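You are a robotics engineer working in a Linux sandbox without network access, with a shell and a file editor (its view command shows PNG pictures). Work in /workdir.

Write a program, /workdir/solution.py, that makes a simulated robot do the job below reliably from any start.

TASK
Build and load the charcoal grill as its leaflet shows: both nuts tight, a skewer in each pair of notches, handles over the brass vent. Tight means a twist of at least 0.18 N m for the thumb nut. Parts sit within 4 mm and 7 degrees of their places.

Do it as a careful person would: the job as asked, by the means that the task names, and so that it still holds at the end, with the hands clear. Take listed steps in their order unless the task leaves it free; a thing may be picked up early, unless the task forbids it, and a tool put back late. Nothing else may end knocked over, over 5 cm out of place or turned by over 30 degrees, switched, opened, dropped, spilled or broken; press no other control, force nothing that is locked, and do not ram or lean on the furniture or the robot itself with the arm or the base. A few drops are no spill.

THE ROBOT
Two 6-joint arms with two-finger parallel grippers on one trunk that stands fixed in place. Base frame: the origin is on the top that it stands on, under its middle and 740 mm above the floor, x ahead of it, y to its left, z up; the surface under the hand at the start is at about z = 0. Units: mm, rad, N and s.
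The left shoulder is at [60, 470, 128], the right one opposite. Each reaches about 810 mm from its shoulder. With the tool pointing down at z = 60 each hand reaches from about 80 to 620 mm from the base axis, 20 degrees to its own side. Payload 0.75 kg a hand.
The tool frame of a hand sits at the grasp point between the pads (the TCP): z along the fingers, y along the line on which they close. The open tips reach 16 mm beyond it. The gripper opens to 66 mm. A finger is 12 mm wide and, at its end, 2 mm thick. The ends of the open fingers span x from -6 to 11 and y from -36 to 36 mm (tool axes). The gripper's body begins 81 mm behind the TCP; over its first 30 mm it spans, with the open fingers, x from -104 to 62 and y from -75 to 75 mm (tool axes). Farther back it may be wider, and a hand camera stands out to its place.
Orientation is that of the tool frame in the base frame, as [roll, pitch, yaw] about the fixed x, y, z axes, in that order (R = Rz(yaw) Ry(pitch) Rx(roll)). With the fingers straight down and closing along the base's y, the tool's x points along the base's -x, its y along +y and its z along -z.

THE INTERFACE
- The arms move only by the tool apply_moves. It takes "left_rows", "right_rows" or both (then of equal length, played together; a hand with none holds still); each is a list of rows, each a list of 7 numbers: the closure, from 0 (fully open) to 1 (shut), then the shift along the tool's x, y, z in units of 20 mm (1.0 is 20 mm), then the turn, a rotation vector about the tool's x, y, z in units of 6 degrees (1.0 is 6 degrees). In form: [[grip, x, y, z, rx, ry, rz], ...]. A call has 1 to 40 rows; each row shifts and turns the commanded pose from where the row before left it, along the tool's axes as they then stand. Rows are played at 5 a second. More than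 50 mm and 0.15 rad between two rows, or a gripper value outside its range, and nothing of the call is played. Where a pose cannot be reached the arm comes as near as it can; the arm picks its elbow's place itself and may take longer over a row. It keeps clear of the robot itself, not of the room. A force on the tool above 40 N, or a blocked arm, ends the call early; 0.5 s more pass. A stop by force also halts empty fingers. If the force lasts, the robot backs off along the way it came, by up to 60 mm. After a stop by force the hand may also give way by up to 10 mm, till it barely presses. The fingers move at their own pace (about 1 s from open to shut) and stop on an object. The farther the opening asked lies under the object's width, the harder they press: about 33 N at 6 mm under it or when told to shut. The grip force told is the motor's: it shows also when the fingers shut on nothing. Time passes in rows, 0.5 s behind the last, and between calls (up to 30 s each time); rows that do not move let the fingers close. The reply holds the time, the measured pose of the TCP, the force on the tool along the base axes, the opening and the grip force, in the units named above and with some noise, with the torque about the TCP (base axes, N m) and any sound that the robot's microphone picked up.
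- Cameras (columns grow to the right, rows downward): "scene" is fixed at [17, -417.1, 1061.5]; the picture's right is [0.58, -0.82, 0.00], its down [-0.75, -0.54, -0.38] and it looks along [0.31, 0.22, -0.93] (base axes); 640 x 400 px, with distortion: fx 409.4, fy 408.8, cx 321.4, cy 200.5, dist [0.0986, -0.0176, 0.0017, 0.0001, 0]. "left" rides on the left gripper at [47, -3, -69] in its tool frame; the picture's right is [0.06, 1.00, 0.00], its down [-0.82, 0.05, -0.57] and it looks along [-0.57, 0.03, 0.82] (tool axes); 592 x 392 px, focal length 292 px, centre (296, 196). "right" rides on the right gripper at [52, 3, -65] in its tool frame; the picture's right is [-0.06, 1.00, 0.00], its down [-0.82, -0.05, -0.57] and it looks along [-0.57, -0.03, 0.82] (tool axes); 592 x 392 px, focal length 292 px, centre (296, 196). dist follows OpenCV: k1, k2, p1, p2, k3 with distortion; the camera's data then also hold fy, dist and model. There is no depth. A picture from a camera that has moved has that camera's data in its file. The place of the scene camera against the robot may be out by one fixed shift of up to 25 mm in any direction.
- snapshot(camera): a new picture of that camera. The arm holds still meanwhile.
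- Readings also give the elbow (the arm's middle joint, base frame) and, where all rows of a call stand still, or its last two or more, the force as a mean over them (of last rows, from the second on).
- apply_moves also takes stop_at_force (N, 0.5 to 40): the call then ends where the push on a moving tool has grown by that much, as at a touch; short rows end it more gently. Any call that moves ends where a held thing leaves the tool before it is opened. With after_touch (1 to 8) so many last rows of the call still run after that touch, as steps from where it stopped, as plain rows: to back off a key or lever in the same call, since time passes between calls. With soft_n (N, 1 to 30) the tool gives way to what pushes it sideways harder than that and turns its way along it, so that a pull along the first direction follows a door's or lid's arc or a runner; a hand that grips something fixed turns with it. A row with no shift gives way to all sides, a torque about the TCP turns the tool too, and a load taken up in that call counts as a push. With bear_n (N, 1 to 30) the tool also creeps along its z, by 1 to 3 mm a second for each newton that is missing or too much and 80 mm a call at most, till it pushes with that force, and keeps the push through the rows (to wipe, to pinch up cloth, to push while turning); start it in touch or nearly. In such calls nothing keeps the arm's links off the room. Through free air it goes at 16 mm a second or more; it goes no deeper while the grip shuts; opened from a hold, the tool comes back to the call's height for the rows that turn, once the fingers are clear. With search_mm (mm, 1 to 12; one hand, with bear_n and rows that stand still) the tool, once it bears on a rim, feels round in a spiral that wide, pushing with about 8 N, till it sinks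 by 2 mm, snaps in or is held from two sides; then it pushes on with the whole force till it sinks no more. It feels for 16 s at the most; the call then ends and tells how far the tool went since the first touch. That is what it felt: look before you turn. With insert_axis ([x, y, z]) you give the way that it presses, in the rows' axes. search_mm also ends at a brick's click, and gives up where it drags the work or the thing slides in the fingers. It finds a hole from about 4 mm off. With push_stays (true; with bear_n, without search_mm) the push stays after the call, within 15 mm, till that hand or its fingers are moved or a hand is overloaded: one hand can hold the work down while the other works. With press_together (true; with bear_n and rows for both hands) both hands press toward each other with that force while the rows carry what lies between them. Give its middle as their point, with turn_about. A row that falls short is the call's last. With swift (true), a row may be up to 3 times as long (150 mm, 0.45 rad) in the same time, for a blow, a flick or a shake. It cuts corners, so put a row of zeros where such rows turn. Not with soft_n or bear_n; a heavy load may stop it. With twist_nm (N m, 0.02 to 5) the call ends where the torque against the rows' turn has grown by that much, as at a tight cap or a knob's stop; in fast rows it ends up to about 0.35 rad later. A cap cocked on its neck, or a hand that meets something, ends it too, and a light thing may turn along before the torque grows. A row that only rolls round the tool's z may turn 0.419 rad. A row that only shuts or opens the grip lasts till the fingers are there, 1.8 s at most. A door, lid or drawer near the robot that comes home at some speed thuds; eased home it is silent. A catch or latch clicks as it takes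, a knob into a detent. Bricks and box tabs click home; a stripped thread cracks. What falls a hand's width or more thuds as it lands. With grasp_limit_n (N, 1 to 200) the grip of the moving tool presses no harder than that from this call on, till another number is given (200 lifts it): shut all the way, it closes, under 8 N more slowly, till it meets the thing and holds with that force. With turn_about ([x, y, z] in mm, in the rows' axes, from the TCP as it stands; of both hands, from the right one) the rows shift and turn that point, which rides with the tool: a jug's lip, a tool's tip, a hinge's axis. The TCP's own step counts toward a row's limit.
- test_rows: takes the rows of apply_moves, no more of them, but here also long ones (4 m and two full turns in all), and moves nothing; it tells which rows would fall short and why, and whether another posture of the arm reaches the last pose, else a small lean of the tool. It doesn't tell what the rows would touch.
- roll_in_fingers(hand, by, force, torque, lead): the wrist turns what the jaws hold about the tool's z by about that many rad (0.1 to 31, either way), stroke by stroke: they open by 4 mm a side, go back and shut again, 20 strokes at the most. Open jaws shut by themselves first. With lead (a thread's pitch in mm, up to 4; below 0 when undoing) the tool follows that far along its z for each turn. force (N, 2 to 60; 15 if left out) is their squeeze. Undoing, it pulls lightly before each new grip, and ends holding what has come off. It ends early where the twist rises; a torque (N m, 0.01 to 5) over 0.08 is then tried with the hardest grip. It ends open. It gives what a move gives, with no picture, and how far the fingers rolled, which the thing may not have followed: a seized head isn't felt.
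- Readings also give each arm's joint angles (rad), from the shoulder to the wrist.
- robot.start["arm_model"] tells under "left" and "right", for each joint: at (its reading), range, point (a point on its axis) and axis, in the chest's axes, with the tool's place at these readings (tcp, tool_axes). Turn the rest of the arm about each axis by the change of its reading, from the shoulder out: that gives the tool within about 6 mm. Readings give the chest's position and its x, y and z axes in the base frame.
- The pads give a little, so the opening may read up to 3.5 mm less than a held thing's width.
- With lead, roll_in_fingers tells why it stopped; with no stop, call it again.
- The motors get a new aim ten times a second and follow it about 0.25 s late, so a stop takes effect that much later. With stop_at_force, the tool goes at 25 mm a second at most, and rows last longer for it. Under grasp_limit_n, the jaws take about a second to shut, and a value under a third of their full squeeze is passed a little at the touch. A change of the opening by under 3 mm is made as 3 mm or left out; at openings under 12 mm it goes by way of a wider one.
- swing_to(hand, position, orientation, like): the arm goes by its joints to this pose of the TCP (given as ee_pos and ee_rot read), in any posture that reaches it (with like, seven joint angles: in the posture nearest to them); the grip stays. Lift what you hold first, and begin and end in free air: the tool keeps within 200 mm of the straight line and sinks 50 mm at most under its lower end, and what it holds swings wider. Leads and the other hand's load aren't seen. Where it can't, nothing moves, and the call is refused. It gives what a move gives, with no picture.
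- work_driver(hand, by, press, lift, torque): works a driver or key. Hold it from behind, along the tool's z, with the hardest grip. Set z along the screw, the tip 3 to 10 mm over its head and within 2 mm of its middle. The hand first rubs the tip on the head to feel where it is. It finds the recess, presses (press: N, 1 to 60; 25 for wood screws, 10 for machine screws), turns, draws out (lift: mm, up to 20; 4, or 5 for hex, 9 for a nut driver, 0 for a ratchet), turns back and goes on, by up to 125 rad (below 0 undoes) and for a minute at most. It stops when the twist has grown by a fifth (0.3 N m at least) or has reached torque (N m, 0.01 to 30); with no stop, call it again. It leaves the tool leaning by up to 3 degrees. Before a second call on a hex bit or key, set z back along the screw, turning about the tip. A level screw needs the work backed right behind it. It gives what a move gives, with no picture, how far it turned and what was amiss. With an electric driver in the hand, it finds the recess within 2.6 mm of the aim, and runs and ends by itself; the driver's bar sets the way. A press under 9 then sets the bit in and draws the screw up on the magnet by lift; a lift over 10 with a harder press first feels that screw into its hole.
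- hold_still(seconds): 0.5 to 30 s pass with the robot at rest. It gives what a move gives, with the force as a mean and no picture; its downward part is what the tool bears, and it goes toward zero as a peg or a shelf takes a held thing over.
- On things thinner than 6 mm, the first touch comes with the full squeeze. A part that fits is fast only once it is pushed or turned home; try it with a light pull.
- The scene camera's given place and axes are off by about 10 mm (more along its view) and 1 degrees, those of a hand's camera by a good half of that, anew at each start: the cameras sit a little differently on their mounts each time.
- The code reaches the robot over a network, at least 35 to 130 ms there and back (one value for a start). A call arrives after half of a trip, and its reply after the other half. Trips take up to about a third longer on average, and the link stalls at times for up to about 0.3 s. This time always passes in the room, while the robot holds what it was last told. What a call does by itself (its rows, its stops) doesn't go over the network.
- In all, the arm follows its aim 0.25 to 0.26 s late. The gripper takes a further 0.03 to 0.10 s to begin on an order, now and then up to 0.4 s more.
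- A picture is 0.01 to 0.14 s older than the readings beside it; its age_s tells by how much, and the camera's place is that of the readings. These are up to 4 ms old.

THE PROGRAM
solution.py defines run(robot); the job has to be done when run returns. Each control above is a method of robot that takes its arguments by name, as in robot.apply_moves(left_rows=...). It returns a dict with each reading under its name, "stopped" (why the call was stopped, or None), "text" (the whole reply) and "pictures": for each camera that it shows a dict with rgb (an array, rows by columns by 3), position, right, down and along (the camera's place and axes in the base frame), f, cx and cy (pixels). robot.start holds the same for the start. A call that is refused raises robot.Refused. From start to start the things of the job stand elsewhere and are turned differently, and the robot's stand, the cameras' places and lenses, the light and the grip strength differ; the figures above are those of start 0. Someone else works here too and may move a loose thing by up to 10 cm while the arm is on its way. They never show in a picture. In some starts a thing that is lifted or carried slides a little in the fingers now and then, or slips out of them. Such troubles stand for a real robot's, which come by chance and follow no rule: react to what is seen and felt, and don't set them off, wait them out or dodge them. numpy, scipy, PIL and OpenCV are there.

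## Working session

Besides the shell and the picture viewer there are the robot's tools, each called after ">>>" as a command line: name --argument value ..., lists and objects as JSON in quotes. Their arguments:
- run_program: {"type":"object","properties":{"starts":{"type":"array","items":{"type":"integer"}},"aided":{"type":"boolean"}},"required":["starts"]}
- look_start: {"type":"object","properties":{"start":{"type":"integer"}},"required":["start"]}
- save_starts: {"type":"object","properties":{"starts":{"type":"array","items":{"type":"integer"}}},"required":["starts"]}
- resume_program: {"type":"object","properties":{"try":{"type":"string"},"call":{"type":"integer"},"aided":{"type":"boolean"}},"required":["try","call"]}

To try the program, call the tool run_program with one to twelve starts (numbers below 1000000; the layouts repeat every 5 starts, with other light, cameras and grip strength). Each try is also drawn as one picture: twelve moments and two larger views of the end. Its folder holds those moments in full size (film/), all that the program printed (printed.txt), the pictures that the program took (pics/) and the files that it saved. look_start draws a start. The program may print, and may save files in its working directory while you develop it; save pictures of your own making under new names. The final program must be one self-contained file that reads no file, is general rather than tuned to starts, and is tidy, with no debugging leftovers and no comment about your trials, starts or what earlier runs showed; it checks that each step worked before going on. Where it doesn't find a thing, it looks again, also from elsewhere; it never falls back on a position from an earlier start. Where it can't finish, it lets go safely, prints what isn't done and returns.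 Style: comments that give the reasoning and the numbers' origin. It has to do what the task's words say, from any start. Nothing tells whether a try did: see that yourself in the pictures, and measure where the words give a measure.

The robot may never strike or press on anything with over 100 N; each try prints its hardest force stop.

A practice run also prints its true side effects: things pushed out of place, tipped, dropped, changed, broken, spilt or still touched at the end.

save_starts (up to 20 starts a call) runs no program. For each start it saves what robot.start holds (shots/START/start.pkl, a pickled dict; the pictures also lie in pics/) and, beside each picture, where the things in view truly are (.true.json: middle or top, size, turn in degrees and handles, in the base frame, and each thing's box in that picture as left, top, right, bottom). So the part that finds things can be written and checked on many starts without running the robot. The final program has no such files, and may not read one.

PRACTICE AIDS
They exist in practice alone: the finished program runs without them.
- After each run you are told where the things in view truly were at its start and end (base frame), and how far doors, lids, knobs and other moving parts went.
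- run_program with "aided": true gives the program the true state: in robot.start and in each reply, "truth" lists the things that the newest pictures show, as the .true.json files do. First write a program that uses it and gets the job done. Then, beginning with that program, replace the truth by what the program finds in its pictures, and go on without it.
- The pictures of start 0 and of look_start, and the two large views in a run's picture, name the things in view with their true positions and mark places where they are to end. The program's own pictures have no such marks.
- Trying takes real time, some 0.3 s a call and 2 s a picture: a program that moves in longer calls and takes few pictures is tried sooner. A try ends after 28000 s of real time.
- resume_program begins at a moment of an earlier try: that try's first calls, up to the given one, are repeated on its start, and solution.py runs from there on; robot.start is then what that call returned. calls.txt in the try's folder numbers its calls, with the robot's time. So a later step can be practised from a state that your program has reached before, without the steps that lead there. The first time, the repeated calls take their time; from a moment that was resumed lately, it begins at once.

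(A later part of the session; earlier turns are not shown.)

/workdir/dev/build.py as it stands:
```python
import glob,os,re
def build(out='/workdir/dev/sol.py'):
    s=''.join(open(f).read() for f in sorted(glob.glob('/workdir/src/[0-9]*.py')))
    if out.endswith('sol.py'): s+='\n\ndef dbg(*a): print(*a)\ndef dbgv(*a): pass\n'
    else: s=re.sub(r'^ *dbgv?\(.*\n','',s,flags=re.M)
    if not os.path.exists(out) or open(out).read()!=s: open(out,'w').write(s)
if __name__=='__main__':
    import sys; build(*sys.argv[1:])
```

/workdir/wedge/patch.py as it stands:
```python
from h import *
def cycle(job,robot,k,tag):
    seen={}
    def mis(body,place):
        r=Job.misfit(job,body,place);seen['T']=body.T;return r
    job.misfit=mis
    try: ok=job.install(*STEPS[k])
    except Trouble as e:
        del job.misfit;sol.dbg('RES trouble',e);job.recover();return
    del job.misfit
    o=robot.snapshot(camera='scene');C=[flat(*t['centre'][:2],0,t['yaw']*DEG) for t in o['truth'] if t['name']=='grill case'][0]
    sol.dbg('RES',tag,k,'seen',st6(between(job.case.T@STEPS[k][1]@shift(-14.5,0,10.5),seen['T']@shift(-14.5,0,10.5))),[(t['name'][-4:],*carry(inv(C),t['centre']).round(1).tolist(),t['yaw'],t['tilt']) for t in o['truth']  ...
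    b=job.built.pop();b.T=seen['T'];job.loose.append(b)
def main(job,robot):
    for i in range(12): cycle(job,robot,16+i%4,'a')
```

View /workdir/runs/080_start103/film.png

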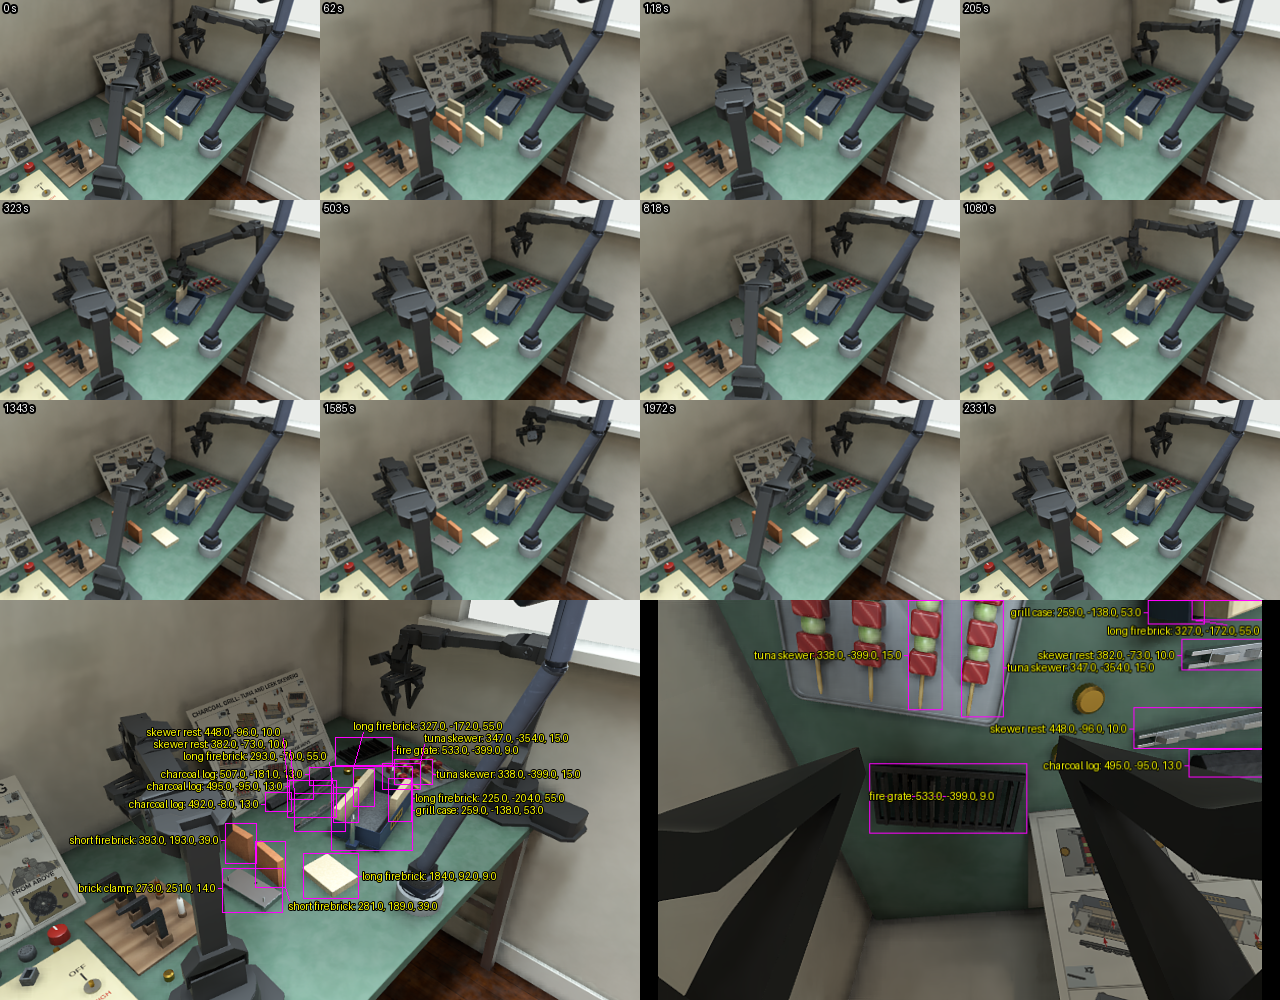

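```bash
cd /workdir && cat src/70_bench.py
```

```text
# ---------------------------------------------------------------- both arms at the table

KIT = ["case", "grate"] + ["long brick", "skewer"] * 4 + ["log"] * 3 + ["short brick", "clamp", "nut", "rest"] * 2
TABLE = np.array([20, 820, -700, 480])  # the area within the arms' reach: x from, to, y from, to
CARRY_HEIGHT = 90  # hands and loads travel above the tallest loose part, a standing brick
EDGE_HELD = {"skewer": 0.1, "log": 0.04, "clamp": 0.04}  # held by edges, these may roll so far (rad)
PADS = (2, 0, 11)  # where the fingers hold a part, in the tool frame
FORK = 44  # the opening with which two fingertips push a thing straight
ELBOW_ROOM = 112  # from shoulder to wall, what the right arm needs to reach all of the kit

Grip = collections.namedtuple("Grip", "awkwardness T opening")
FAIR = 3  # the greatest awkwardness of a grip that is fit to build with


@functools.lru_cache(maxsize=None)
def grips(kind):
    """Tool poses in the part's frame with their openings, the least awkward first."""
    part, found = PARTS[kind], []
    for yaw, pitch, lean, slide, opening in itertools.product(
            part.turns, (0, 7, -7, 15, -15, 25, -25, 35, -35, 48, -48), range(-part.lean, part.lean + 1, 3),
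            {part.slide * k / 2 for k in range(-2, 3)}, part.openings):
        if opening * np.sin(abs(lean) * DEG) > 9:  # the higher finger would pass over a low part
            continue
        T = (flat(*part.tips, yaw * DEG) @ shift(x=slide) @ DOWN
             @ turn(x=lean * DEG) @ turn(y=pitch * DEG) @ shift(-2, 0, -16))
        lowest = carry(T, np.vstack(finger_solids(opening)))[:, 2].min()
        # Only a skewer shows in the fingers how far a leaning grip has rolled it.
        makeshift = abs(slide) > 40 or (lean != 0 and kind != "skewer")
        found.append(Grip(abs(pitch) / 15 + abs(lean) / 9 + abs(slide) / 25 + FAIR * makeshift,
                          shift(z=max(0, 2 - lowest)) @ T, opening))
    return sorted(found, key=lambda grip: (grip.awkwardness, -grip.opening))


def squared(kind, grip, hold):
    """A part's pose in the tool frame once the fingers have centred it and squared it to their pads."""
    pads = shift(*carry(grip.T, PADS))
    across = hold[:3, :3] @ unit(grip.T[:3, 1] * (1, 1, 0.5 * (kind in EDGE_HELD)))
    squaring = turn(*np.cross(across, (0, 1, 0)))
    return pose((hold @ pads)[:3, 3] * (1, 0, 1), (squaring @ hold)[:3, :3]) @ inv(pads)


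def fingertips(lean, yaw, pitch=0):
    """The tool's pose with the ends of its fingers at the origin and its body leaning toward -y, in degrees."""
    return turn(x=lean * DEG) @ turn(z=yaw * DEG) @ DOWN @ turn(y=pitch * DEG) @ shift(-3.5, 0, -16)


def sides(body):
    """Frames on the table under a part's middle, with their y toward a long side, an end, and so on."""
    return [flat(*carry(body.T, body.shape.centre)[:2], 0, yaw_of(body.T) + k * np.pi / 2) for k in range(4)]


class Bench:
    """Knows what lies where, and moves the arms between those things."""

    def __init__(self, robot):
        self.right, self.left = Arm(robot, "right"), Arm(robot, "left")
        self.random = np.random.default_rng(0)
        self.loose, self.built = [], []
        self.lost_at = {}  # for each kind, where one last went missing
        self.own_body = [Body("mast", np.eye(4)), *[Body("arm stand", shift(60, y)) for y in (-470, 470)]]
        # Till the room has been measured, it is taken to be cramped.
        self.room = [Body("clutter", shift(z=130)), Body("wall", flat(590, 0)),
                     Body("wall", flat(0, -555, 0, -np.pi / 2))]
        self.right.elbow_room = ELBOW_ROOM - 4

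    @property
    def things(self):
        return self.built + self.loose

    @property
    def scene(self):
        return self.things + [b for b in self.room if b.kind == "leaflet"]

    @property
    def obstacles(self):
        return self.things + self.room + self.own_body

    @property
    def missing(self):
        return list((collections.Counter(KIT) - collections.Counter(b.kind for b in self.things)).elements())

    def other(self, arm):
        return self.left if arm is self.right else self.right

    # ---- finding a way

    def clearance(self, T, opening, load=None, hold=None, load_counts=True):
        """How far a hand at T, and the load that it holds, stay from everything else."""
        others = [b for b in self.obstacles if b is not load]
        movers = [(hand_shape(round(opening)), T)] + ([(load.shape, T @ hold)] if load and load_counts else [])
        return min(gap(shape, at, body) for shape, at in movers for body in others)

    def lowest(self, arm, T):
        points = carry(T, hand_shape(round(arm.opening)).corners)
        if arm.held:
            points = np.vstack([points, carry(T @ arm.hold, arm.held.shape.corners)])
        return points[:, 2].min()

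    def raised(self, arm, T, by):
        """The tool pose so far above T, leaning about the fingertips where the arm needs that."""
        radial = unit((T - arm.calibration.shoulder)[:2, 3])
        tips = shift(*carry(T, (0, 0, 16)))
        options = []
        for lean in np.array([0, -3, 3, -6, 6, -10, 10, -15, 15]) * DEG:
            options.append(shift(z=by) @ tips @ turn(-lean * radial[1], lean * radial[0]) @ inv(tips) @ T)
            if arm.reaches(options[-1]):
                return options[-1]
        return max(options, key=lambda P: arm.leeway(arm.joints_for(P)))

    def detours(self, arm, goal, tries):
        """Yields postures to go by: the goal itself, then ever higher above both ends, then any nearby."""
        yield goal
        for by, q in itertools.product((25, 60, 110), (arm.q, goal)):
            yield arm.joints_for(self.raised(arm, arm.calibration.tool(q), by))
        for _ in range(tries):
            bend = self.random.normal((0, 0, -0.1, 0, 0, 0), (0.15, 0.25, 0.2, 0.15, 0.2, 0.5))
            bend[2] -= 1.3 * bend[1]  # the elbow opens as the shoulder goes forward, which keeps the height
            yield arm.q + (goal - arm.q) * np.clip(self.random.uniform(-0.3, 1.3), 0, 1) + bend

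    def route(self, arm, goal, tries=800):
        """Postures that lead to the goal posture clear of everything, or None."""
        def room_at(q):
            T = arm.calibration.tool(q)
            return self.clearance(T, arm.opening, arm.held, arm.hold), self.lowest(arm, T), arm.leeway(q)

        def passable(a, b):
            way = np.linspace(b, a, int(np.abs((b - a) * (20, 20, 20, 10, 10, 5)).max()) + 2, endpoint=False)
            return all((room_at(q) >= needed).all() for q in way)

        needed = np.min([(15, CARRY_HEIGHT, 0), room_at(arm.q), room_at(goal)], axis=0) - 3
        # Paths grow from both ends till one posture is reached from both.
        trees = [[arm.q]], [[goal]]
        for via in self.detours(arm, goal, tries):
            joined = []
            for tree in trees:
                nearest = sorted(tree, key=lambda path: norm((path[-1] - via)[:5]))[:4]
                for path in sorted(nearest, key=len):
                    if passable(path[-1], via):
                        tree.append(path + [via])
                        joined.append(path)
                        break
            if len(joined) == 2:
                return joined[0][1:] + [via] * (via is not goal) + joined[1][::-1]
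        return None

    @staticmethod
    def rest_posture(arm):
        return arm.joints_for(shift(380, 380 * arm.outward, 220) @ DOWN)

    def go(self, arm, goal):
        postures = self.route(arm, goal)
        if postures is None:
            raise Trouble(f"the {arm.side} arm finds no free way")
        arm.swing(postures)

    def travel(self, arm, T):
        self.park(self.other(arm))
        self.go(arm, arm.joints_for(T))
        arm.reset_aim()

    def park(self, arm):
        if np.abs(arm.q - self.rest_posture(arm)).max() > 0.2:
            self.go(arm, self.rest_posture(arm))

    # ---- looking

    def look_at(self, arm, point, side=None):
        """A picture of the point from some free viewpoint, toward `side` of it if given; or no picture."""
        self.park(self.other(arm))
        if arm.closure and not arm.held:
            arm.set_fingers(66)
        for _ in range(3000):
            yaw, pitch, roll, distance = self.random.uniform((-np.pi, -0.6, -0.3, 220), (np.pi, 0.5, 0.3, 340))
            eye = arm.calibration.mount[:3, 3] + distance * np.array([-0.3, 0, 0.95])
            T = flat(*point, yaw) @ turn(y=pitch) @ DOWN @ turn(x=roll) @ shift(*-eye)
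            q = arm.joints_for(T)
            if (arm.leeway(q) > 0 and T[1, 3] < 340 and self.lowest(arm, T) > 140
                    and (side is None or unit(carry(T, arm.calibration.mount[:3, 3]) - point) @ side > 0.3)
                    and self.clearance(T, arm.opening, arm.held, arm.hold) > 12):
                postures = self.route(arm, q, 4)
                if postures:
                    arm.swing(postures)
                    view = arm.look()
                    if arm.held:
                        view.mask |= view.silhouette(arm.held.shape.solids, arm.held.T, 6)
                    return [view]
        return []

    def nearest_arm(self, point):
        return self.left if point[1] > 40 else self.right

    def sweep(self, every=1):
        """Pictures of the whole table, each arm covering its side."""
        targets = ([(self.right, x, y) for y in (-480, -400, -280, -160, -60, 30) for x in (230, 340, 470)]
                   + [(self.left, x, y) for y in (270, 170, 70, -60) for x in (200, 350, 480)])
        return [view for arm, x, y in targets[self.random.integers(every)::every]
                for view in self.look_at(arm, (x, y, 20))]

    def survey(self):
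        """Looks the table over from many postures, which also calibrates arms and cameras."""
        views, calibrations = self.sweep(), [self.right.calibration, self.left.calibration]
        calibrate_by_features(views, calibrations)
        self.room[1:2] = Survey(views, [], TABLE).room()
        for more in (True, True, False):
            self.adopt(views, discover(views, self.loose + self.room[1:-1] + self.own_body, self.missing, TABLE))
            if not (self.missing and more):
                break
            views += self.sweep(2)
        for _ in range(2):
            fit(views, self.scene, {b: ROUGHLY if b.kind == "skewer" else RESTING for b in self.loose},
                calibrations=calibrations)
        self.room = Survey(views, [], TABLE).room()
        # The sill is judged only from the table's edge: keep 12 mm more from it, as far as the job allows.
        room = -carry(inv(self.room[-1].T) @ self.right.calibration.shoulder, self.right.calibration.errors[6:9])[0]
        self.right.elbow_room = np.clip(ELBOW_ROOM, room - 12, room)
        dbg('survey', len(views), 'elbow room', self.right.elbow_room, self.missing, [(b.kind, b.T[:3, 3].round(), round(yaw_of(b.T) / DEG), round(float(support(views, self.scene, b)[0]), 2) if b in self.loose else 0) for b in self.loose + self.room])
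        return views

    def adopt(self, views, found):
        """Adds parts that have been found to the loose ones."""
        self.loose += found
        for body in (b for b in found if not b.toppled):
            body.T = flat(*body.T[:2, 3], body.T[2, 3] * (body.kind == "skewer"), yaw_of(body.T))
            if body.kind == "clamp":  # only its hole and pins show which way round it lies
                others = [b for b in self.scene if b is not body]
                body.T = max(body.T, body.T @ turn(z=np.pi), key=lambda T: support(views, others, Body("clamp", T)))
            body.confirmed = norm(carry(body.T, body.shape.centre) - self.lost_at.get(body.kind, np.inf)) < 6
            dbg('found', body.kind, body.T[:3, 3], yaw_of(body.T) / DEG) if len(found) < 5 else 0

    def gone(self, views, body):
        """Whether the views show plainly that a part no longer lies where it is believed to."""
        views = [v for v in views if norm((v.T - body.T)[:2, 3]) < 220]
        others = [b for b in self.scene if b is not body]
        share, count = support(views, others, body)
        return count > 60 and share < 0.3 and refit(views, others, Body(body.kind, body.T), TUMBLED / 3) < 0.45

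    def search(self, kind):
        """Looks for a part, round the point where it was last and then all over, and for whatever else has moved."""
        views, near = [], self.lost_at.get(kind)
        for radius in (None, None) if near is None else (60, 150, None):
            if radius:
                for angle in self.random.uniform(0, 2) + np.arange(4) * np.pi / 2:
                    point = np.clip(near + radius * turn(z=angle)[:3, 0], (140, -500, 20), (520, 330, 20))
                    views += self.look_at(self.nearest_arm(near), point)
                area = np.repeat(near[:2], 2) + (radius + 100 + SHAPES[kind].radius) * np.array([-1, 1, -1, 1])
            else:
                views, area = views + self.sweep(2), TABLE
            for body in [b for b in self.loose if self.gone(views, b)]:
                self.forget(body)
            dbg('searching', self.missing, near)
            self.adopt(views, discover(views, self.obstacles, self.missing, area))
            for lost in [k for k in self.missing if k in self.lost_at and len(views) > 4]:
                self.loose += discover_fallen(views, self.obstacles, self.built, lost, self.lost_at[lost], self.random)
            dbgv(views[-4:], self.things, 'search')
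            if kind not in self.missing:
                return

    def forget(self, body):
        self.loose.remove(body)
        self.lost_at[body.kind] = carry(body.T, body.shape.centre)

    def lose(self, body):
        self.forget(body)
        self.search(body.kind)

    def check(self, arm, body):
        """Measures a part anew from where the hand is, and makes sure that nothing near it has been moved."""
        views, before = [arm.look()], body.T
        if refit(views, self.scene, body, RESTING, beside(before, 6)) < (0.3 if body.confirmed else 0.5):
            body.T, moved = before, [body]
        else:
            moved = [b for b in self.loose if not b.confirmed and self.gone(views, b)]
        dbg(' check', body.kind, between(before, body.T), [(b.kind, *np.round(support(views, self.scene, b), 2).tolist()) for b in self.loose if norm((b.T - body.T)[:3, 3]) < 150])
        dbgv(views[0], self.things, 'check')
        if moved:
            self.lose(moved[0])
            raise Trouble(f"a {moved[0].kind} was not where it had been")

    def lift_clear(self, arm):
        """Raises the hand and its load straight up to where they may travel."""
        T = arm.tool
        above = {by: self.raised(arm, T, by) for by in range(max(0, int(CARRY_HEIGHT - self.lowest(arm, T))), 140, 5)}
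        by = max((by for by in above if arm.reaches(above[by], -2)), default=0,
                 key=lambda by: min(12, self.clearance(above[by], arm.opening, arm.held, arm.hold)))
        if by or not arm.reaches(T, -4):
< truncated 35 characters >rm, T, by / 2), self.raised(arm, T, by), pace=15)

    # ---- taking and putting down

    def fits(self, arm, body, at, grip, opening, margin):
        """Whether the hand can come down on, and rise from, the part if that lies `at`."""
        T, rise = at @ grip, max(CARRY_HEIGHT - at[2, 3], 35)
        poses = itertools.chain([T, at @ shift(z=10) @ grip], (self.raised(arm, T, by) for by in (rise / 2, rise)))
        return carry(T, hand_shape(round(opening)).corners)[:, 2].min() > -2 and all(
            arm.reaches(P) and self.clearance(P, opening, body, load_counts=False) > margin for P in poses)

    def ways_to_take(self, arm, body, at, options, margins=(4, 1.5)):
        """Yields those of the grips that the arm has on the part: fair ones first, and roomy ones."""
        for makeshift, margin, grip in itertools.product((False, True), margins, options):
            if makeshift == (grip.awkwardness > FAIR) and self.fits(arm, body, at, grip.T, grip.opening, margin):
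                yield grip

    def handiest(self, body, at, options):
        """A few of the best grips that either arm has on the part, each with its arm."""
        return sorted(((arm, grip) for arm in (self.left, self.right)
                       for grip in itertools.islice(self.ways_to_take(arm, body, at, options), 3)),
                      key=lambda way: way[1].awkwardness)

    def take(self, arm, body, grip):
        """Picks the part up, looking at it twice more on the way down."""
        part = PARTS[body.kind]
        dbg(' grip', arm.side, grip.opening, (np.arcsin(grip.T[2, :2]) / DEG).round(), carry(grip.T, (2, 0, 16)).round())
        over = shift(z=body.shape.high[2] - part.tips[2] + 4)
        T = body.T @ over @ grip.T
        self.travel(arm, self.raised(arm, T, max(35 - over[2, 3], CARRY_HEIGHT + 10 - carry(T, (0, 0, 16))[2])))
        arm.set_fingers(grip.opening, part.squeeze)
        self.check(arm, body)
        arm.settle(body.T @ over @ grip.T, 1.5)
        self.check(arm, body)
        arm.settle(body.T @ grip.T, 1.0)
        arm.set_fingers(0, part.squeeze)
        dbg(' gripped', body.kind, arm.opening)
        if not -5 < arm.opening - part.width < 3.5:
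            arm.set_fingers(grip.opening)
            raise Trouble(f"the fingers missed the {body.kind}")
        arm.held, arm.origin = body, body.T
        arm.hold = squared(body.kind, grip, inv(arm.tool) @ body.T)
        self.lift_clear(arm)
        self.measure_hold(arm)

    def measure_hold(self, arm):
        """Looks whether the part has sunk or swivelled between the pads; returns the picture."""
        view, body = arm.look(), arm.held
        seen = Body(body.kind, body.T, shift(*carry(inv(arm.hold), PADS)))
        others = [b for b in self.scene if b is not body]
        # Steps are written along the pads, across them and upward, and sorted into the part's axes.
        order = [0, 1, 2, 3, 4, 5] if abs(arm.hold[1, 1]) > 0.7 else [1, 0, 2, 4, 3, 5]
        spread = np.array([0.15, 0.7, 3, EDGE_HELD.get(body.kind, 0.015), 0.06, 0.015])[order]
        guesses = [seen.moved(np.array([0, 0, -sunk, 0, swivel, 0])[order])
                   for sunk, swivel in ((5, 0), (0, 0), (10, 0), (0, 0.15), (0, -0.15))]
        unmoved = refit([view], others, seen, np.r_[0.2, 0.2, 0.15, FIXED[3:]], [], [COARSE_TO_FINE])
        seen.T = guesses[0]
        moved = refit([view], others, seen, spread, guesses[1:])
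        dbg(' hold', body.kind, between(body.T, seen.T) * [1, 1, 1, 57, 57, 57] * (moved > max(unmoved + 0.2, 0.4)), round(float(unmoved), 2), round(float(moved), 2), arm.opening)
        # From so near the camera errs by more than the grip did, so a change has to fit far better.
        if moved > max(unmoved + 0.2, 0.4):
            body.T, arm.hold = seen.T, inv(arm.tool) @ seen.T
        dbgv(view, self.things, 'hold')
        if max(moved, unmoved) < 0.4:
            raise Trouble(f"the {body.kind} does not lie right in the fingers")
        return view

    @staticmethod
    def lower(arm, goal, press):
        """Lowers the held part onto its goal; returns how far above the goal it has stopped."""
        left = arm.held.T[2, 3] - goal[2, 3]
        while True:
            aim = max(left - 12, -press)
            arm.glide(shift(z=aim) @ goal @ inv(arm.hold), pace=5)
            before, left = left, arm.held.T[2, 3] - goal[2, 3]
            if aim == -press or left > before - 6:
                return left

    def let_go(self, arm, opening):
        arm.set_fingers(opening, PARTS[arm.held.kind].squeeze)
        arm.held = None
        self.lift_clear(arm)

    def free_spots(self, body):
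        """Yields poses for the part on the open table between the arms, the handiest first."""
        points = sorted(itertools.product(range(120, 400, 20), range(-60, 141, 20)),
                        key=lambda p: np.hypot(p[0] - 60, 470 + abs(p[1])) + 0.5 * max(0, 200 - p[0]))
        for (x, y), yaw, flip in itertools.product(points, (0, 30, -30, 60, -60, 90), (0, 1)):
            spot = flat(x, y, 0, yaw * DEG + np.pi * (flip + (body.T[0, 0] < 0)))
            if all(gap(body.shape, spot, b.with_room) > 20 for b in self.scene + self.own_body if b is not body):
                yield spot

    def relocate(self, body, wanted):
        """Brings the part to where the right hand has a wanted grip on it; False if neither arm can."""
        ways = self.handiest(body, body.T, grips(body.kind))
        for allowance, (arm, grip) in itertools.product((0.5, FAIR), ways):
            options = [g for g in wanted if g.awkwardness <= wanted[0].awkwardness + allowance]
            carrying = inv(squared(body.kind, grip, inv(grip.T)))
            for spot in itertools.islice(self.free_spots(body), 300):
                if (self.fits(arm, body, spot, carrying, PARTS[body.kind].width + 10, 8)
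                        and next(self.ways_to_take(self.right, body, spot, options, [8]), None)):
                    self.take(arm, body, grip)
                    self.put_down(arm, spot)
                    return True
        return False

    def put_aside(self, arm):
        """Lays the held part on a free spot, or back where it came from."""
        body, grip = arm.held, inv(arm.hold)
        spots = [] if body.kind == "skewer" else self.free_spots(body)  # food goes back on its tray
        self.put_down(arm, next((s for s in spots if self.fits(arm, body, s, grip, arm.opening + 10, 8)), arm.origin))

    def put_down(self, arm, spot):
        body = arm.held
        dbg(' spot', spot[:2, 3], round(yaw_of(spot) / DEG))
        self.travel(arm, self.raised(arm, spot @ inv(arm.hold), CARRY_HEIGHT))
        with contextlib.suppress(Trouble):  # it has to go down however it lies
            self.measure_hold(arm)
        T = spot @ inv(arm.hold)
        arm.glide(self.raised(arm, T, CARRY_HEIGHT / 2), shift(z=6) @ T, pace=15, learn=True)
        self.lower(arm, spot, 2)
        self.let_go(arm, PARTS[body.kind].width + 10)
        body.T = flat(*body.T[:2, 3], spot[2, 3], yaw_of(body.T))

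    # ---- setting up what has toppled

    def free_path(self, arm, body, opening, paths):
        """The first of the tool's paths that, kept 4.5 mm over the table, touches nothing but the part; or None."""
        for path in paths:
            path = [shift(z=max(0, 4.5 - carry(T, hand_shape(opening).corners)[:, 2].min())) @ T for T in path]
            if all(self.fits(arm, body, np.eye(4), T, opening, 1) for T in path):
                return path
        return None

    def descend(self, arm, opening, T):
        arm.set_fingers(opening)
        self.go(arm, arm.joints_for(self.raised(arm, T, CARRY_HEIGHT)))
        arm.reset_aim()
        arm.settle(T, 1.2)

    def transfer(self, arm, body, frame, grip, down):
        """Takes a part with a grip in a frame under it, and opens the fingers at the tool pose `down`."""
        self.park(self.other(arm))
        self.descend(arm, grip.opening, frame @ grip.T)
        arm.set_fingers(0)
        arm.held, arm.origin = body, body.T
        arm.hold = squared(body.kind, grip, inv(grip.T)) @ inv(frame) @ body.T
        self.lift_clear(arm)
        self.descend(arm, 0, down)
        arm.set_fingers(PARTS[body.kind].width + 12)
        arm.held = None

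    def roll_up(self, rest):
        """Takes a rest that lies on its side and sets it down past its balance, which is at 47 degrees.

        Where the grip doesn't allow that, the rest is first brought to the open table as it lies.
        """
        frame = min(sides(rest), key=lambda F: F[:, 1] @ rest.T[:, 2])  # its y points to the foot
        ways = self.handiest(rest, frame, [grip for grip in grips("rest") if grip.opening > 30])
        spots = (s for s in self.free_spots(rest)
                 if any(self.ways_to_take(self.right, rest, s, grips("rest")[:2], [8])))
        for roll, (arm, grip), spot in itertools.product((55, 0), ways, spots):
            hold = squared("rest", grip, inv(grip.T))
            down, away = (spot @ shift(0, y, z) @ turn(x=-roll * DEG) @ shift(y=-10) @ inv(hold)
                          for y, z in ((0, 2), (roll / 2, 10)))
            if all(self.fits(arm, rest, np.eye(4), T, 26, 8) for T in (down, away)):
                dbg(' rolling', roll, arm.side, spot[:2, 3], yaw_of(spot) / DEG, grip.awkwardness)
                self.transfer(arm, rest, frame, grip, down)
                arm.glide(away, pace=3)
                self.lift_clear(arm)
                return True
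        return False

    def turn_over(self, nut):
        """Takes a nut with the hand pitched one way and sets it down with the hand pitched the other way.

        That brings it from its head onto its rim, or from its rim onto its foot. In a tight
        spot it is first brought to the open table as it lies.
        """
        top, middle = nut.T[:3, 2], carry(nut.T, nut.shape.centre)
        yaws = [np.arctan2(top[1], top[0])] if top[2] > -0.7 else np.arange(8) * np.pi / 4
        options = {roll: [g for g in grips("nut") if abs(g.T[1, 1]) > 0.99 and (turn(y=-roll) @ g.T)[2, 2] < -0.66]
                   for roll in (80 * DEG, 0)}  # its head's balance is at 68 degrees
        spots = [s for s in itertools.islice(self.free_spots(nut), 240) if self.handiest(nut, s, options[80 * DEG])]
        for roll, yaw in itertools.product(options, yaws):
            frame = flat(*middle - nut.shape.centre, yaw)
            lowest = carry(turn(y=-roll) @ inv(frame) @ nut.T, nut.shape.corners)[:, 2].min()
            for (arm, grip), spot in itertools.product(self.handiest(nut, frame, options[roll]), spots):
                down = spot @ shift(z=1 - lowest) @ turn(y=-roll) @ grip.T
                if self.fits(arm, nut, np.eye(4), down, 38, 8):
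                    dbg(' turning', roll, arm.side, spot[:2, 3], yaw_of(spot) / DEG, grip.awkwardness)
                    self.transfer(arm, nut, frame, grip, down)
                    self.lift_clear(arm)
                    return True
        return False

    def way_to_raise(self, brick, frame):
        """Each arm's path to an end of a flat brick at this frame, and up with its -y side; or None."""
        if abs(frame[0, 0]) > 0.25:  # the arms' soft waists let them press only toward each other
            return None
        paths = {}
        for arm in (self.right, self.left):
            end = arm.outward * np.sign(frame[1, 0])
            # An aim 6 mm deep in each end gives about 10 N. The brick is lifted till it hangs, and set down.
            way = [(11, -29, 9), (0, -29, 9), (-3, -29, 9), *np.linspace((-6, -29, 9), (-6, 0, 74), 18),
                   (-6, 0, 71), (-6, 0, 68), (-3, 0, 67), (2, 0, 67), (11, 0, 67)]
            paths[arm] = self.free_path(arm, brick, 0, (
                [frame @ flat(end * (brick.shape.high[0] + out), y, z, end * np.pi / 2) @ fingertips(lean, yaw)
                 @ shift(x=-5) for out, y, z in way] for lean in (27, 24) for yaw in (-60, -120, -45, -135)))
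            if not paths[arm]:
                return None
        return paths

    def stand_up(self, brick):
        """A flat brick is too wide for the jaws, so it is pinched between both hands and swings upright."""
        paths = next(filter(None, (self.way_to_raise(brick, frame) for frame in sides(brick)[::2])), None)
        if not paths:
            return self.shove(brick)
        dbg(' tipping', [p[0][2, :3] for p in paths.values()])
        self.park(self.left)
        for arm, path in paths.items():
            self.descend(arm, 0, path[0])
            arm.glide(path[1], pace=4)
        along, leads = sides(brick)[0][:3, 0], np.zeros((2, 3))
        for poses in list(zip(*paths.values()))[2:]:
            for arm, T, lead in zip(paths, poses, leads):
                arm.swing([arm.joints_for(shift(*lead.clip(-20, 20)) @ T)])
                miss = (T - arm.tool)[:3, 3]
                lead += (miss - miss @ along * along) / 2
                dbg('  pinch', arm.side, miss, lead, getattr(arm.robot, 'last', {}).get(arm.side + '_ft_force'))
        for arm in paths:
            self.lift_clear(arm)
        return True

    def shove(self, brick):
        """Pushes a flat brick, straight or in a curve, to where both hands get at it, or nearer to that."""
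        def remoteness(T):
            return np.hypot(norm(T[:2, 3] - (130, 50)), 100 * np.arcsin(abs(T[0, 0])))

        options, frames = [], sides(brick)
        for (frame, half), veer in itertools.product(zip(frames, (39, brick.shape.high[0]) * 2), (0, 4, -4, 8, -8)):
            way = [frame @ shift(y=-6), frame]
            for _ in range(6):
                way = way + [way[-1] @ turn(z=veer * DEG) @ flat(0, 25, 0, veer * DEG)]
                move = way[-1] @ inv(frame)
                if any(gap(brick.shape, move @ brick.T, b) < 0 for b in self.obstacles if b is not brick):
                    break
                done = any(self.way_to_raise(brick, move @ F) for F in frames[::2])
                if done or remoteness(move @ frames[0]) < remoteness(frames[0]) - 10:
                    options.append((not done, remoteness(move @ frames[0]), [
                        [T @ shift(0, -half - 7, 6) @ fingertips(lean, yaw) @ turn(x=tilt * DEG) for T in way]
                        for tilt in (0, 12, -12) for lean in (10, 0, 25, 40) for yaw in (90, -90)]))
        for (*_, paths), arm in itertools.product(sorted(options, key=lambda o: o[:2]), (self.right, self.left)):
            path = self.free_path(arm, brick, FORK, paths)
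            if path:
                dbg(' nudge', arm.side, path[-1][:3, 3] - path[0][:3, 3], path[0][:3, 2], between(np.eye(4), path[-1] @ inv(path[1])))
                self.park(self.other(arm))
                self.descend(arm, FORK, path[0])
                arm.glide(*path[1:], pace=4)
                brick.T = path[-1] @ inv(path[1]) @ brick.T
                self.lift_clear(arm)
                return True
        return False
```

```bash
cd /workdir && ls runs/080_start103 runs/080_start103/film | head -40; grep -n "" runs/080_start103/calls.txt | awk 'NR>=60 && NR<=175' | cut -c1-150; cat dev/devrun.py
```

```text
runs/080_start103:
calls.txt
film
film.png
pics
printed.txt
solution.py

runs/080_start103/film:
00_0s.png
01_62s.png
02_118s.png
03_205s.png
04_323s.png
05_503s.png
06_818s.png
07_1080s.png
08_1343s.png
09_1585s.png
10_1972s.png
11_2331s.png
60:60 148.6 s apply_moves
61:61 148.7 s snapshot
62:62 152.9 s apply_moves
63:63 153.0 s snapshot
64:64 154.7 s apply_moves
65:65 154.8 s snapshot
66:66 188.8 s apply_moves
67:67 192.2 s apply_moves
68:68 192.3 s snapshot
69:69 194.4 s apply_moves
70:70 194.5 s snapshot
71:71 198.2 s apply_moves
72:72 198.2 s snapshot
73:73 204.7 s apply_moves
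74:74 204.8 s snapshot
75:75 207.7 s apply_moves
76:76 207.8 s snapshot
77:77 210.6 s apply_moves
78:78 210.7 s snapshot
79:79 213.3 s apply_moves
80:80 213.5 s snapshot
81:81 215.9 s apply_moves
82:82 216.0 s snapshot
83:83 218.4 s apply_moves
84:84 218.5 s snapshot
85:85 222.2 s apply_moves
86:86 224.6 s apply_moves
87:87 224.7 s snapshot
88:88 227.8 s apply_moves
89:89 227.8 s snapshot
90:90 232.3 s apply_moves
91:91 232.4 s snapshot
92:92 236.1 s apply_moves
93:93 236.2 s snapshot
94:94 238.4 s apply_moves
95:95 238.5 s snapshot
96:96 242.6 s apply_moves
97:97 242.7 s snapshot
98:98 259.1 s apply_moves
99:99 260.0 s swing_to
100:100 261.4 s apply_moves
101:101 261.5 s snapshot
102:102 263.8 s apply_moves
103:103 263.9 s snapshot
104:104 266.3 s apply_moves
105:105 268.0 s apply_moves
106:106 271.6 s apply_moves
107:107 271.7 s snapshot
108:108 273.8 s apply_moves
109:109 274.6 s swing_to
110:110 274.7 s snapshot
111:111 278.1 s apply_moves
112:112 280.4 s apply_moves
113:113 281.8 s apply_moves
114:114 284.9 s apply_moves
115:115 289.1 s apply_moves
116:116 293.4 s apply_moves
117:117 294.2 s swing_to
118:118 295.8 s apply_moves
119:119 295.9 s snapshot
120:120 298.1 s apply_moves
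121:121 298.2 s snapshot
122:122 300.7 s apply_moves
123:123 302.3 s apply_moves
124:124 305.9 s apply_moves
125:125 306.1 s snapshot
126:126 309.9 s apply_moves
127:127 310.8 s swing_to
128:128 310.9 s snapshot
129:129 314.0 s apply_moves
130:130 314.1 s snapshot
131:131 316.2 s apply_moves
132:132 318.4 s apply_moves
133:133 320.6 s apply_moves
134:134 322.8 s apply_moves
135:135 325.0 s apply_moves
136:136 327.0 s apply_moves
137:137 327.1 s snapshot
138:138 328.6 s apply_moves
139:139 331.7 s apply_moves
140:140 331.8 s snapshot
141:141 333.6 s apply_moves
142:142 335.4 s apply_moves
143:143 335.6 s snapshot
144:144 341.0 s apply_moves
145:145 341.1 s snapshot
146:146 345.2 s apply_moves
147:147 348.6 s apply_moves
148:148 349.5 s swing_to
149:149 350.9 s apply_moves
150:150 351.0 s snapshot
151:151 353.3 s apply_moves
152:152 353.4 s snapshot
153:153 355.8 s apply_moves
154:154 357.4 s apply_moves
155:155 361.3 s apply_moves
156:156 361.4 s snapshot
157:157 365.3 s apply_moves
158:158 366.1 s swing_to
159:159 366.2 s snapshot
160:160 369.7 s apply_moves
161:161 371.7 s apply_moves
162:162 373.1 s apply_moves
163:163 376.1 s apply_moves
164:164 380.4 s apply_moves
165:165 384.6 s apply_moves
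166:166 385.5 s swing_to
167:167 387.1 s apply_moves
168:168 387.2 s snapshot
169:169 389.5 s apply_moves
170:170 389.6 s snapshot
171:171 392.0 s apply_moves
172:172 394.6 s apply_moves
173:173 397.3 s apply_moves
174:174 398.9 s apply_moves
175:175 402.5 s apply_moves
"""Development harness: logs, draws and saves the state before each step."""
import sys; sys.path.insert(0,'/workdir/dev')
from h import *
import traceback,copy
import patch
class Tap:
    def __init__(s,robot): s.r=robot;s.start=robot.start;s.Refused=robot.Refused;s.n=0;s.t=0;s.seen=set();s.last=None;s.job=None;s.truth=[];s.told=[]
    def watch(s,o):
        s.truth=[t for t in o.get('truth') or [] if t['name'] in NAMES]
        pickle.dump((s.n,o.get('truth')),open('truth.pkl','ab'))
        if s.job is None or not s.job.built: return
        for t in s.truth:
            c=np.array(t['centre']);k=NAMES[t['name']]
            d=min([norm(carry(b.T,b.shape.centre)-c) for b in s.job.things if b.kind==k],default=999)
            if d>9 and all(norm(c-p)>4 for p in s.told): s.told.append(c);sol.dbg('TRUTH differs',k,c,'yaw',t['yaw'],'tilt',t.get('tilt'),round(d))
    def __getattr__(s,n):
        f=getattr(s.r,n)
        def g(**kw):
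            s.n+=1;o=f(**kw);s.t=o.get('time_s',s.t);s.last=o if n!='snapshot' else s.last
            ex=[l for l in o['text'].split('\n') if not l.startswith(('left','right','chest','time')) and n!='snapshot' and not(l in s.seen and 'so far' in l)]
            s.seen|=set(ex)
            if ex: sol.dbg('!!',n,ex)
            if n=='snapshot' and 'truth' in o: s.watch(o)
            return o
        return g
def setup(robot):
    np.set_printoptions(precision=1,legacy='1.25')
    robot=Tap(robot);f=open('dbg.txt','w');os.makedirs('v',exist_ok=True)
    def dbg(*a):
        if str(a[0])=='LAG': pickle.dump(a[1:],open('lag.pkl','ab'))
        else: print(f'{robot.n}',*a,file=f,flush=True)
    sol.dbg=dbg
    def dbgv(vs,things,tag0):
      for k,v in enumerate(vs if isinstance(vs,list) else [vs]):
        tag=tag0+(str(k) if isinstance(vs,list) else '')
        cv2.imwrite(f'v/{robot.n:04d}_{tag}.jpg',draw(v,things,1.25)[...,::-1],[cv2.IMWRITE_JPEG_QUALITY,80])
        pickle.dump(dict(T=v.T,q=v.q,err=v.calibration.errors,B=[(b.kind,b.T) for b in things],n=robot.n),open(f'v/{robot.n:04d}_{tag}.pkl','wb'))
    sol.dbgv=dbgv
    return robot
def dump(job,robot,k):
    for a in (job.left,job.right): a.robot=None
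    pickle.dump((job,k,robot.n),open(f'state{k}.pkl','wb'))
    for a in (job.left,job.right): a.robot=robot
def restore(robot):
    run,k=open('/workdir/dev/resume.txt').read().split()
    job,k,robot.n=pickle.load(open(f'/workdir/runs/{run}/state{k}.pkl','rb'))
    for a in (job.left,job.right): a.robot=robot
    for a in (job.left,job.right): a.__dict__.setdefault('at_ease',False)
    job.__dict__.setdefault('placed',None);job.__dict__.setdefault('lost_at',{})
    for b in job.things+job.room+job.own_body: b.shape=SHAPES[b.kind];b.pivot=np.eye(4)
    return job,int(str(k).split('_')[0])
def run(robot):
    robot=setup(robot);t0=time.time();cur=[0];log=sol.dbg
    def dbg(*a):
        if str(a[0])=='TROUBLE':
            log(*a[:2]);robot.snapshot(camera='scene');dump(a[2],robot,f'{cur[0]}_{robot.n}')
        else: log(*a)
    sol.dbg=dbg
    try:
        if hasattr(patch,'fresh'): return patch.fresh(Job(robot),robot)
        if robot.start.get('time_s',1)>0:
            job,k0=restore(robot);robot.job=job
            if hasattr(patch,'main'): return patch.main(job,robot)
            if '_' in open('/workdir/dev/resume.txt').read().split()[1]: job.attempt(job.recover)
        else: job=Job(robot);k0=0;assert job.attempt(job.begin)
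        robot.job=job
        for k,(kind,place) in list(enumerate(STEPS))[k0:getattr(patch,'LAST',20)]:
            cur[0]=k;dump(job,robot,k);sol.dbg('== STEP',k,kind,'t',robot.t,'real',round(time.time()-t0),'cpu',round(time.process_time()))
            if not job.attempt(job.install,kind,place): sol.dbg('GAVE UP',k);break
        job.attempt(job.withdraw);robot.snapshot(camera='scene');dump(job,robot,20);sol.dbg('== END t',robot.t,'real',round(time.time()-t0))
    except Exception: sol.dbg(traceback.format_exc())
```

```bash
cd /workdir && ls runs/080_start103/pics | grep png | sed -n 28,56p | tr '\n' ' '; cat dev/mont.py; cat dev/h.py | head -60
```

```text
073_left.png 076_left.png 078_left.png 080_left.png 083_left.png 085_left.png 089_right.png 091_right.png 093_right.png 096_right.png 098_right.png 100_right.png 102_right.png 105_right.png 107_right.png 110_left.png 113_left.png 115_left.png 117_left.png 119_left.png 122_left.png 127_left.png 129_left.png 133_left.png 137_left.png 147_right.png 149_right.png 154_right.png 157_right.png import sys,glob
from PIL import Image, ImageDraw
def mont(files,out,cols=3,scale=1.0,rot=0,crop=None):
    ims=[]
    for f in files:
        im=Image.open(f).convert('RGB')
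        if crop: im=im.crop(crop)
        if rot: im=im.rotate(rot)
        im=im.resize((int(im.width*scale),int(im.height*scale)),Image.LANCZOS)
        ImageDraw.Draw(im).text((3,3),f.split('/')[-1],fill=(255,255,0))
        ims.append(im)
    w=max(i.width for i in ims);h=max(i.height for i in ims)
    W=Image.new('RGB',(w*min(cols,len(ims)),h*((len(ims)+cols-1)//cols)))
    for k,im in enumerate(ims): W.paste(im,((k%cols)*w,(k//cols)*h))
    W.save(out)
if __name__=='__main__':
    import argparse
    a=argparse.ArgumentParser();a.add_argument('files',nargs='+');a.add_argument('-c',type=int,default=3);a.add_argument('-s',type=float,default=1);a.add_argument('-r',type=int,default=0);a.add_argument('-o',default='/workdir/v/a.png');a.add_argument('--crop',type=int,nargs=4)
    a=a.parse_args();mont(a.files,a.o,a.c,a.s,a.r,a.crop)
import os;os.environ['OMP_NUM_THREADS']=os.environ['OPENBLAS_NUM_THREADS']='1'
import sys,pickle,json,time; sys.path.insert(0,'/workdir/dev')
import build;build.build()
import sol
from sol import *
cv2.setNumThreads(1)
np.set_printoptions(precision=2,suppress=True,linewidth=200)
def reading(o,h): return pose(o[h+'_ee_pos'],Rotation.from_euler('xyz',o[h+'_ee_rot']).as_matrix())
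def load(run):
    log=pickle.load(open(f'/workdir/runs/{run}/log.pkl','rb'));s=log[0][2];out=[]
    C={h:Calibration(shift(60,470 if h=='left' else -470,128),inv(reading(s,h))@View.stated_pose(s['pictures'][h])) for h in('right','left')}
    for i,(n,kw,o) in enumerate(log):
        if 'left_ee_pos' in o: last=o
        if n=='snapshot' and kw['camera']!='scene':
            h=kw['camera'];p=o['pictures'][h];p['rgb']=cv2.imread(f'/workdir/runs/{run}/'+p['rgb'])[...,::-1].copy()
            v=View(p,C[h]);v.h=h;v.i=i;v.opening=last[h+'_opening'];out.append(v)
    return out,C,log
NAMES={'grill case':'case','long firebrick':'long brick','short firebrick':'short brick','fire grate':'grate','charcoal log':'log','brick clamp':'clamp','skewer rest':'rest','tuna skewer':'skewer'}
def tobody(t):
    k=NAMES[t['name']];T=flat(*t['centre'][:2],t['foot_top_z'][0],(t['yaw']+(90 if k in('log','clamp','skewer') else 0))*DEG)
    return Body(k,T@shift(15) if k=='skewer' else T)
def truth(st):
    D={}
    for s in range(st%5,20,5):
        for c in('scene','left','right'):
            for t in json.load(open(f'/workdir/shots/{s}/pics/000_{c}.true.json'))['things']:
                if t['name'] in NAMES: D[(t['name'],*t['centre'])]=t
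    B=[]
    for b in map(tobody,D.values()):
        if all(norm(b.T[:3,3]-o.T[:3,3])>10 for o in B):B.append(b)
    return B
def gam(rgb,g=1.3): return np.clip((rgb/255.)**(1/g)*255,0,255).astype(np.uint8)
def draw(v,scene,scale=1.5,g=1.3,only=None):
    im=gam(v.rgb,g);im[(v.mask>0)&(cv2.erode(v.mask,np.ones((3,3)))==0)]=(0,255,255)
    im=cv2.resize(im,None,fx=scale,fy=scale,interpolation=cv2.INTER_CUBIC)
    for b in only or scene:
        i=v.visible(b,scene)
        for u in (v.project(carry(b.T,b.shape.points[i]))+.5)*scale-.5: cv2.circle(im,(int(u[0]*16),int(u[1]*16)),10,(255,0,255),-1,cv2.LINE_AA,4)
    return im
def save(im,f='/workdir/v/a.png'): cv2.imwrite(f,np.ascontiguousarray(im[...,::-1]))
def tile(ims,c=2):
    h=max(i.shape[0] for i in ims);w=max(i.shape[1] for i in ims)
    W=np.zeros((h*((len(ims)+c-1)//c),w*c,3),np.uint8)
    for k,i in enumerate(ims): W[k//c*h:k//c*h+i.shape[0],k%c*w:k%c*w+i.shape[1]]=i
    return W
def st6(d): return np.r_[d[:3],np.degrees(d[3:])]
def survey(st):
    vs,C,log=load(f'009_start{st}');V=[];D=pickle.load(open(f'/workdir/dev/cal{st}.pkl','rb'))
    for h,n in(('right',28),('left',26)):
        C[h].errors=D['err'][h];V+=[v for v in vs if v.h==h][:n]
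    for v in V: v.T=v.calibration.camera(v.q);v.mask=v.silhouette(finger_solids(66),v.calibration.tool(v.q),4)
    return V,C,[Body(*b) for b in D['B']]
def ortho(V,P):
    A=[]
    for v in V:
        uv=v.project(P).astype(np.float32);im=cv2.remap(v.rgb,uv,None,cv2.INTER_LINEAR).astype(np.float16);im[~v.clear(uv)]=np.nan;A.append(im)
    return A
def ticks(im,a0,b1,s,t=50):
    im=np.ascontiguousarray(im)
    for x in np.arange(np.ceil(a0/t)*t,a0+im.shape[1]/s,t):
```

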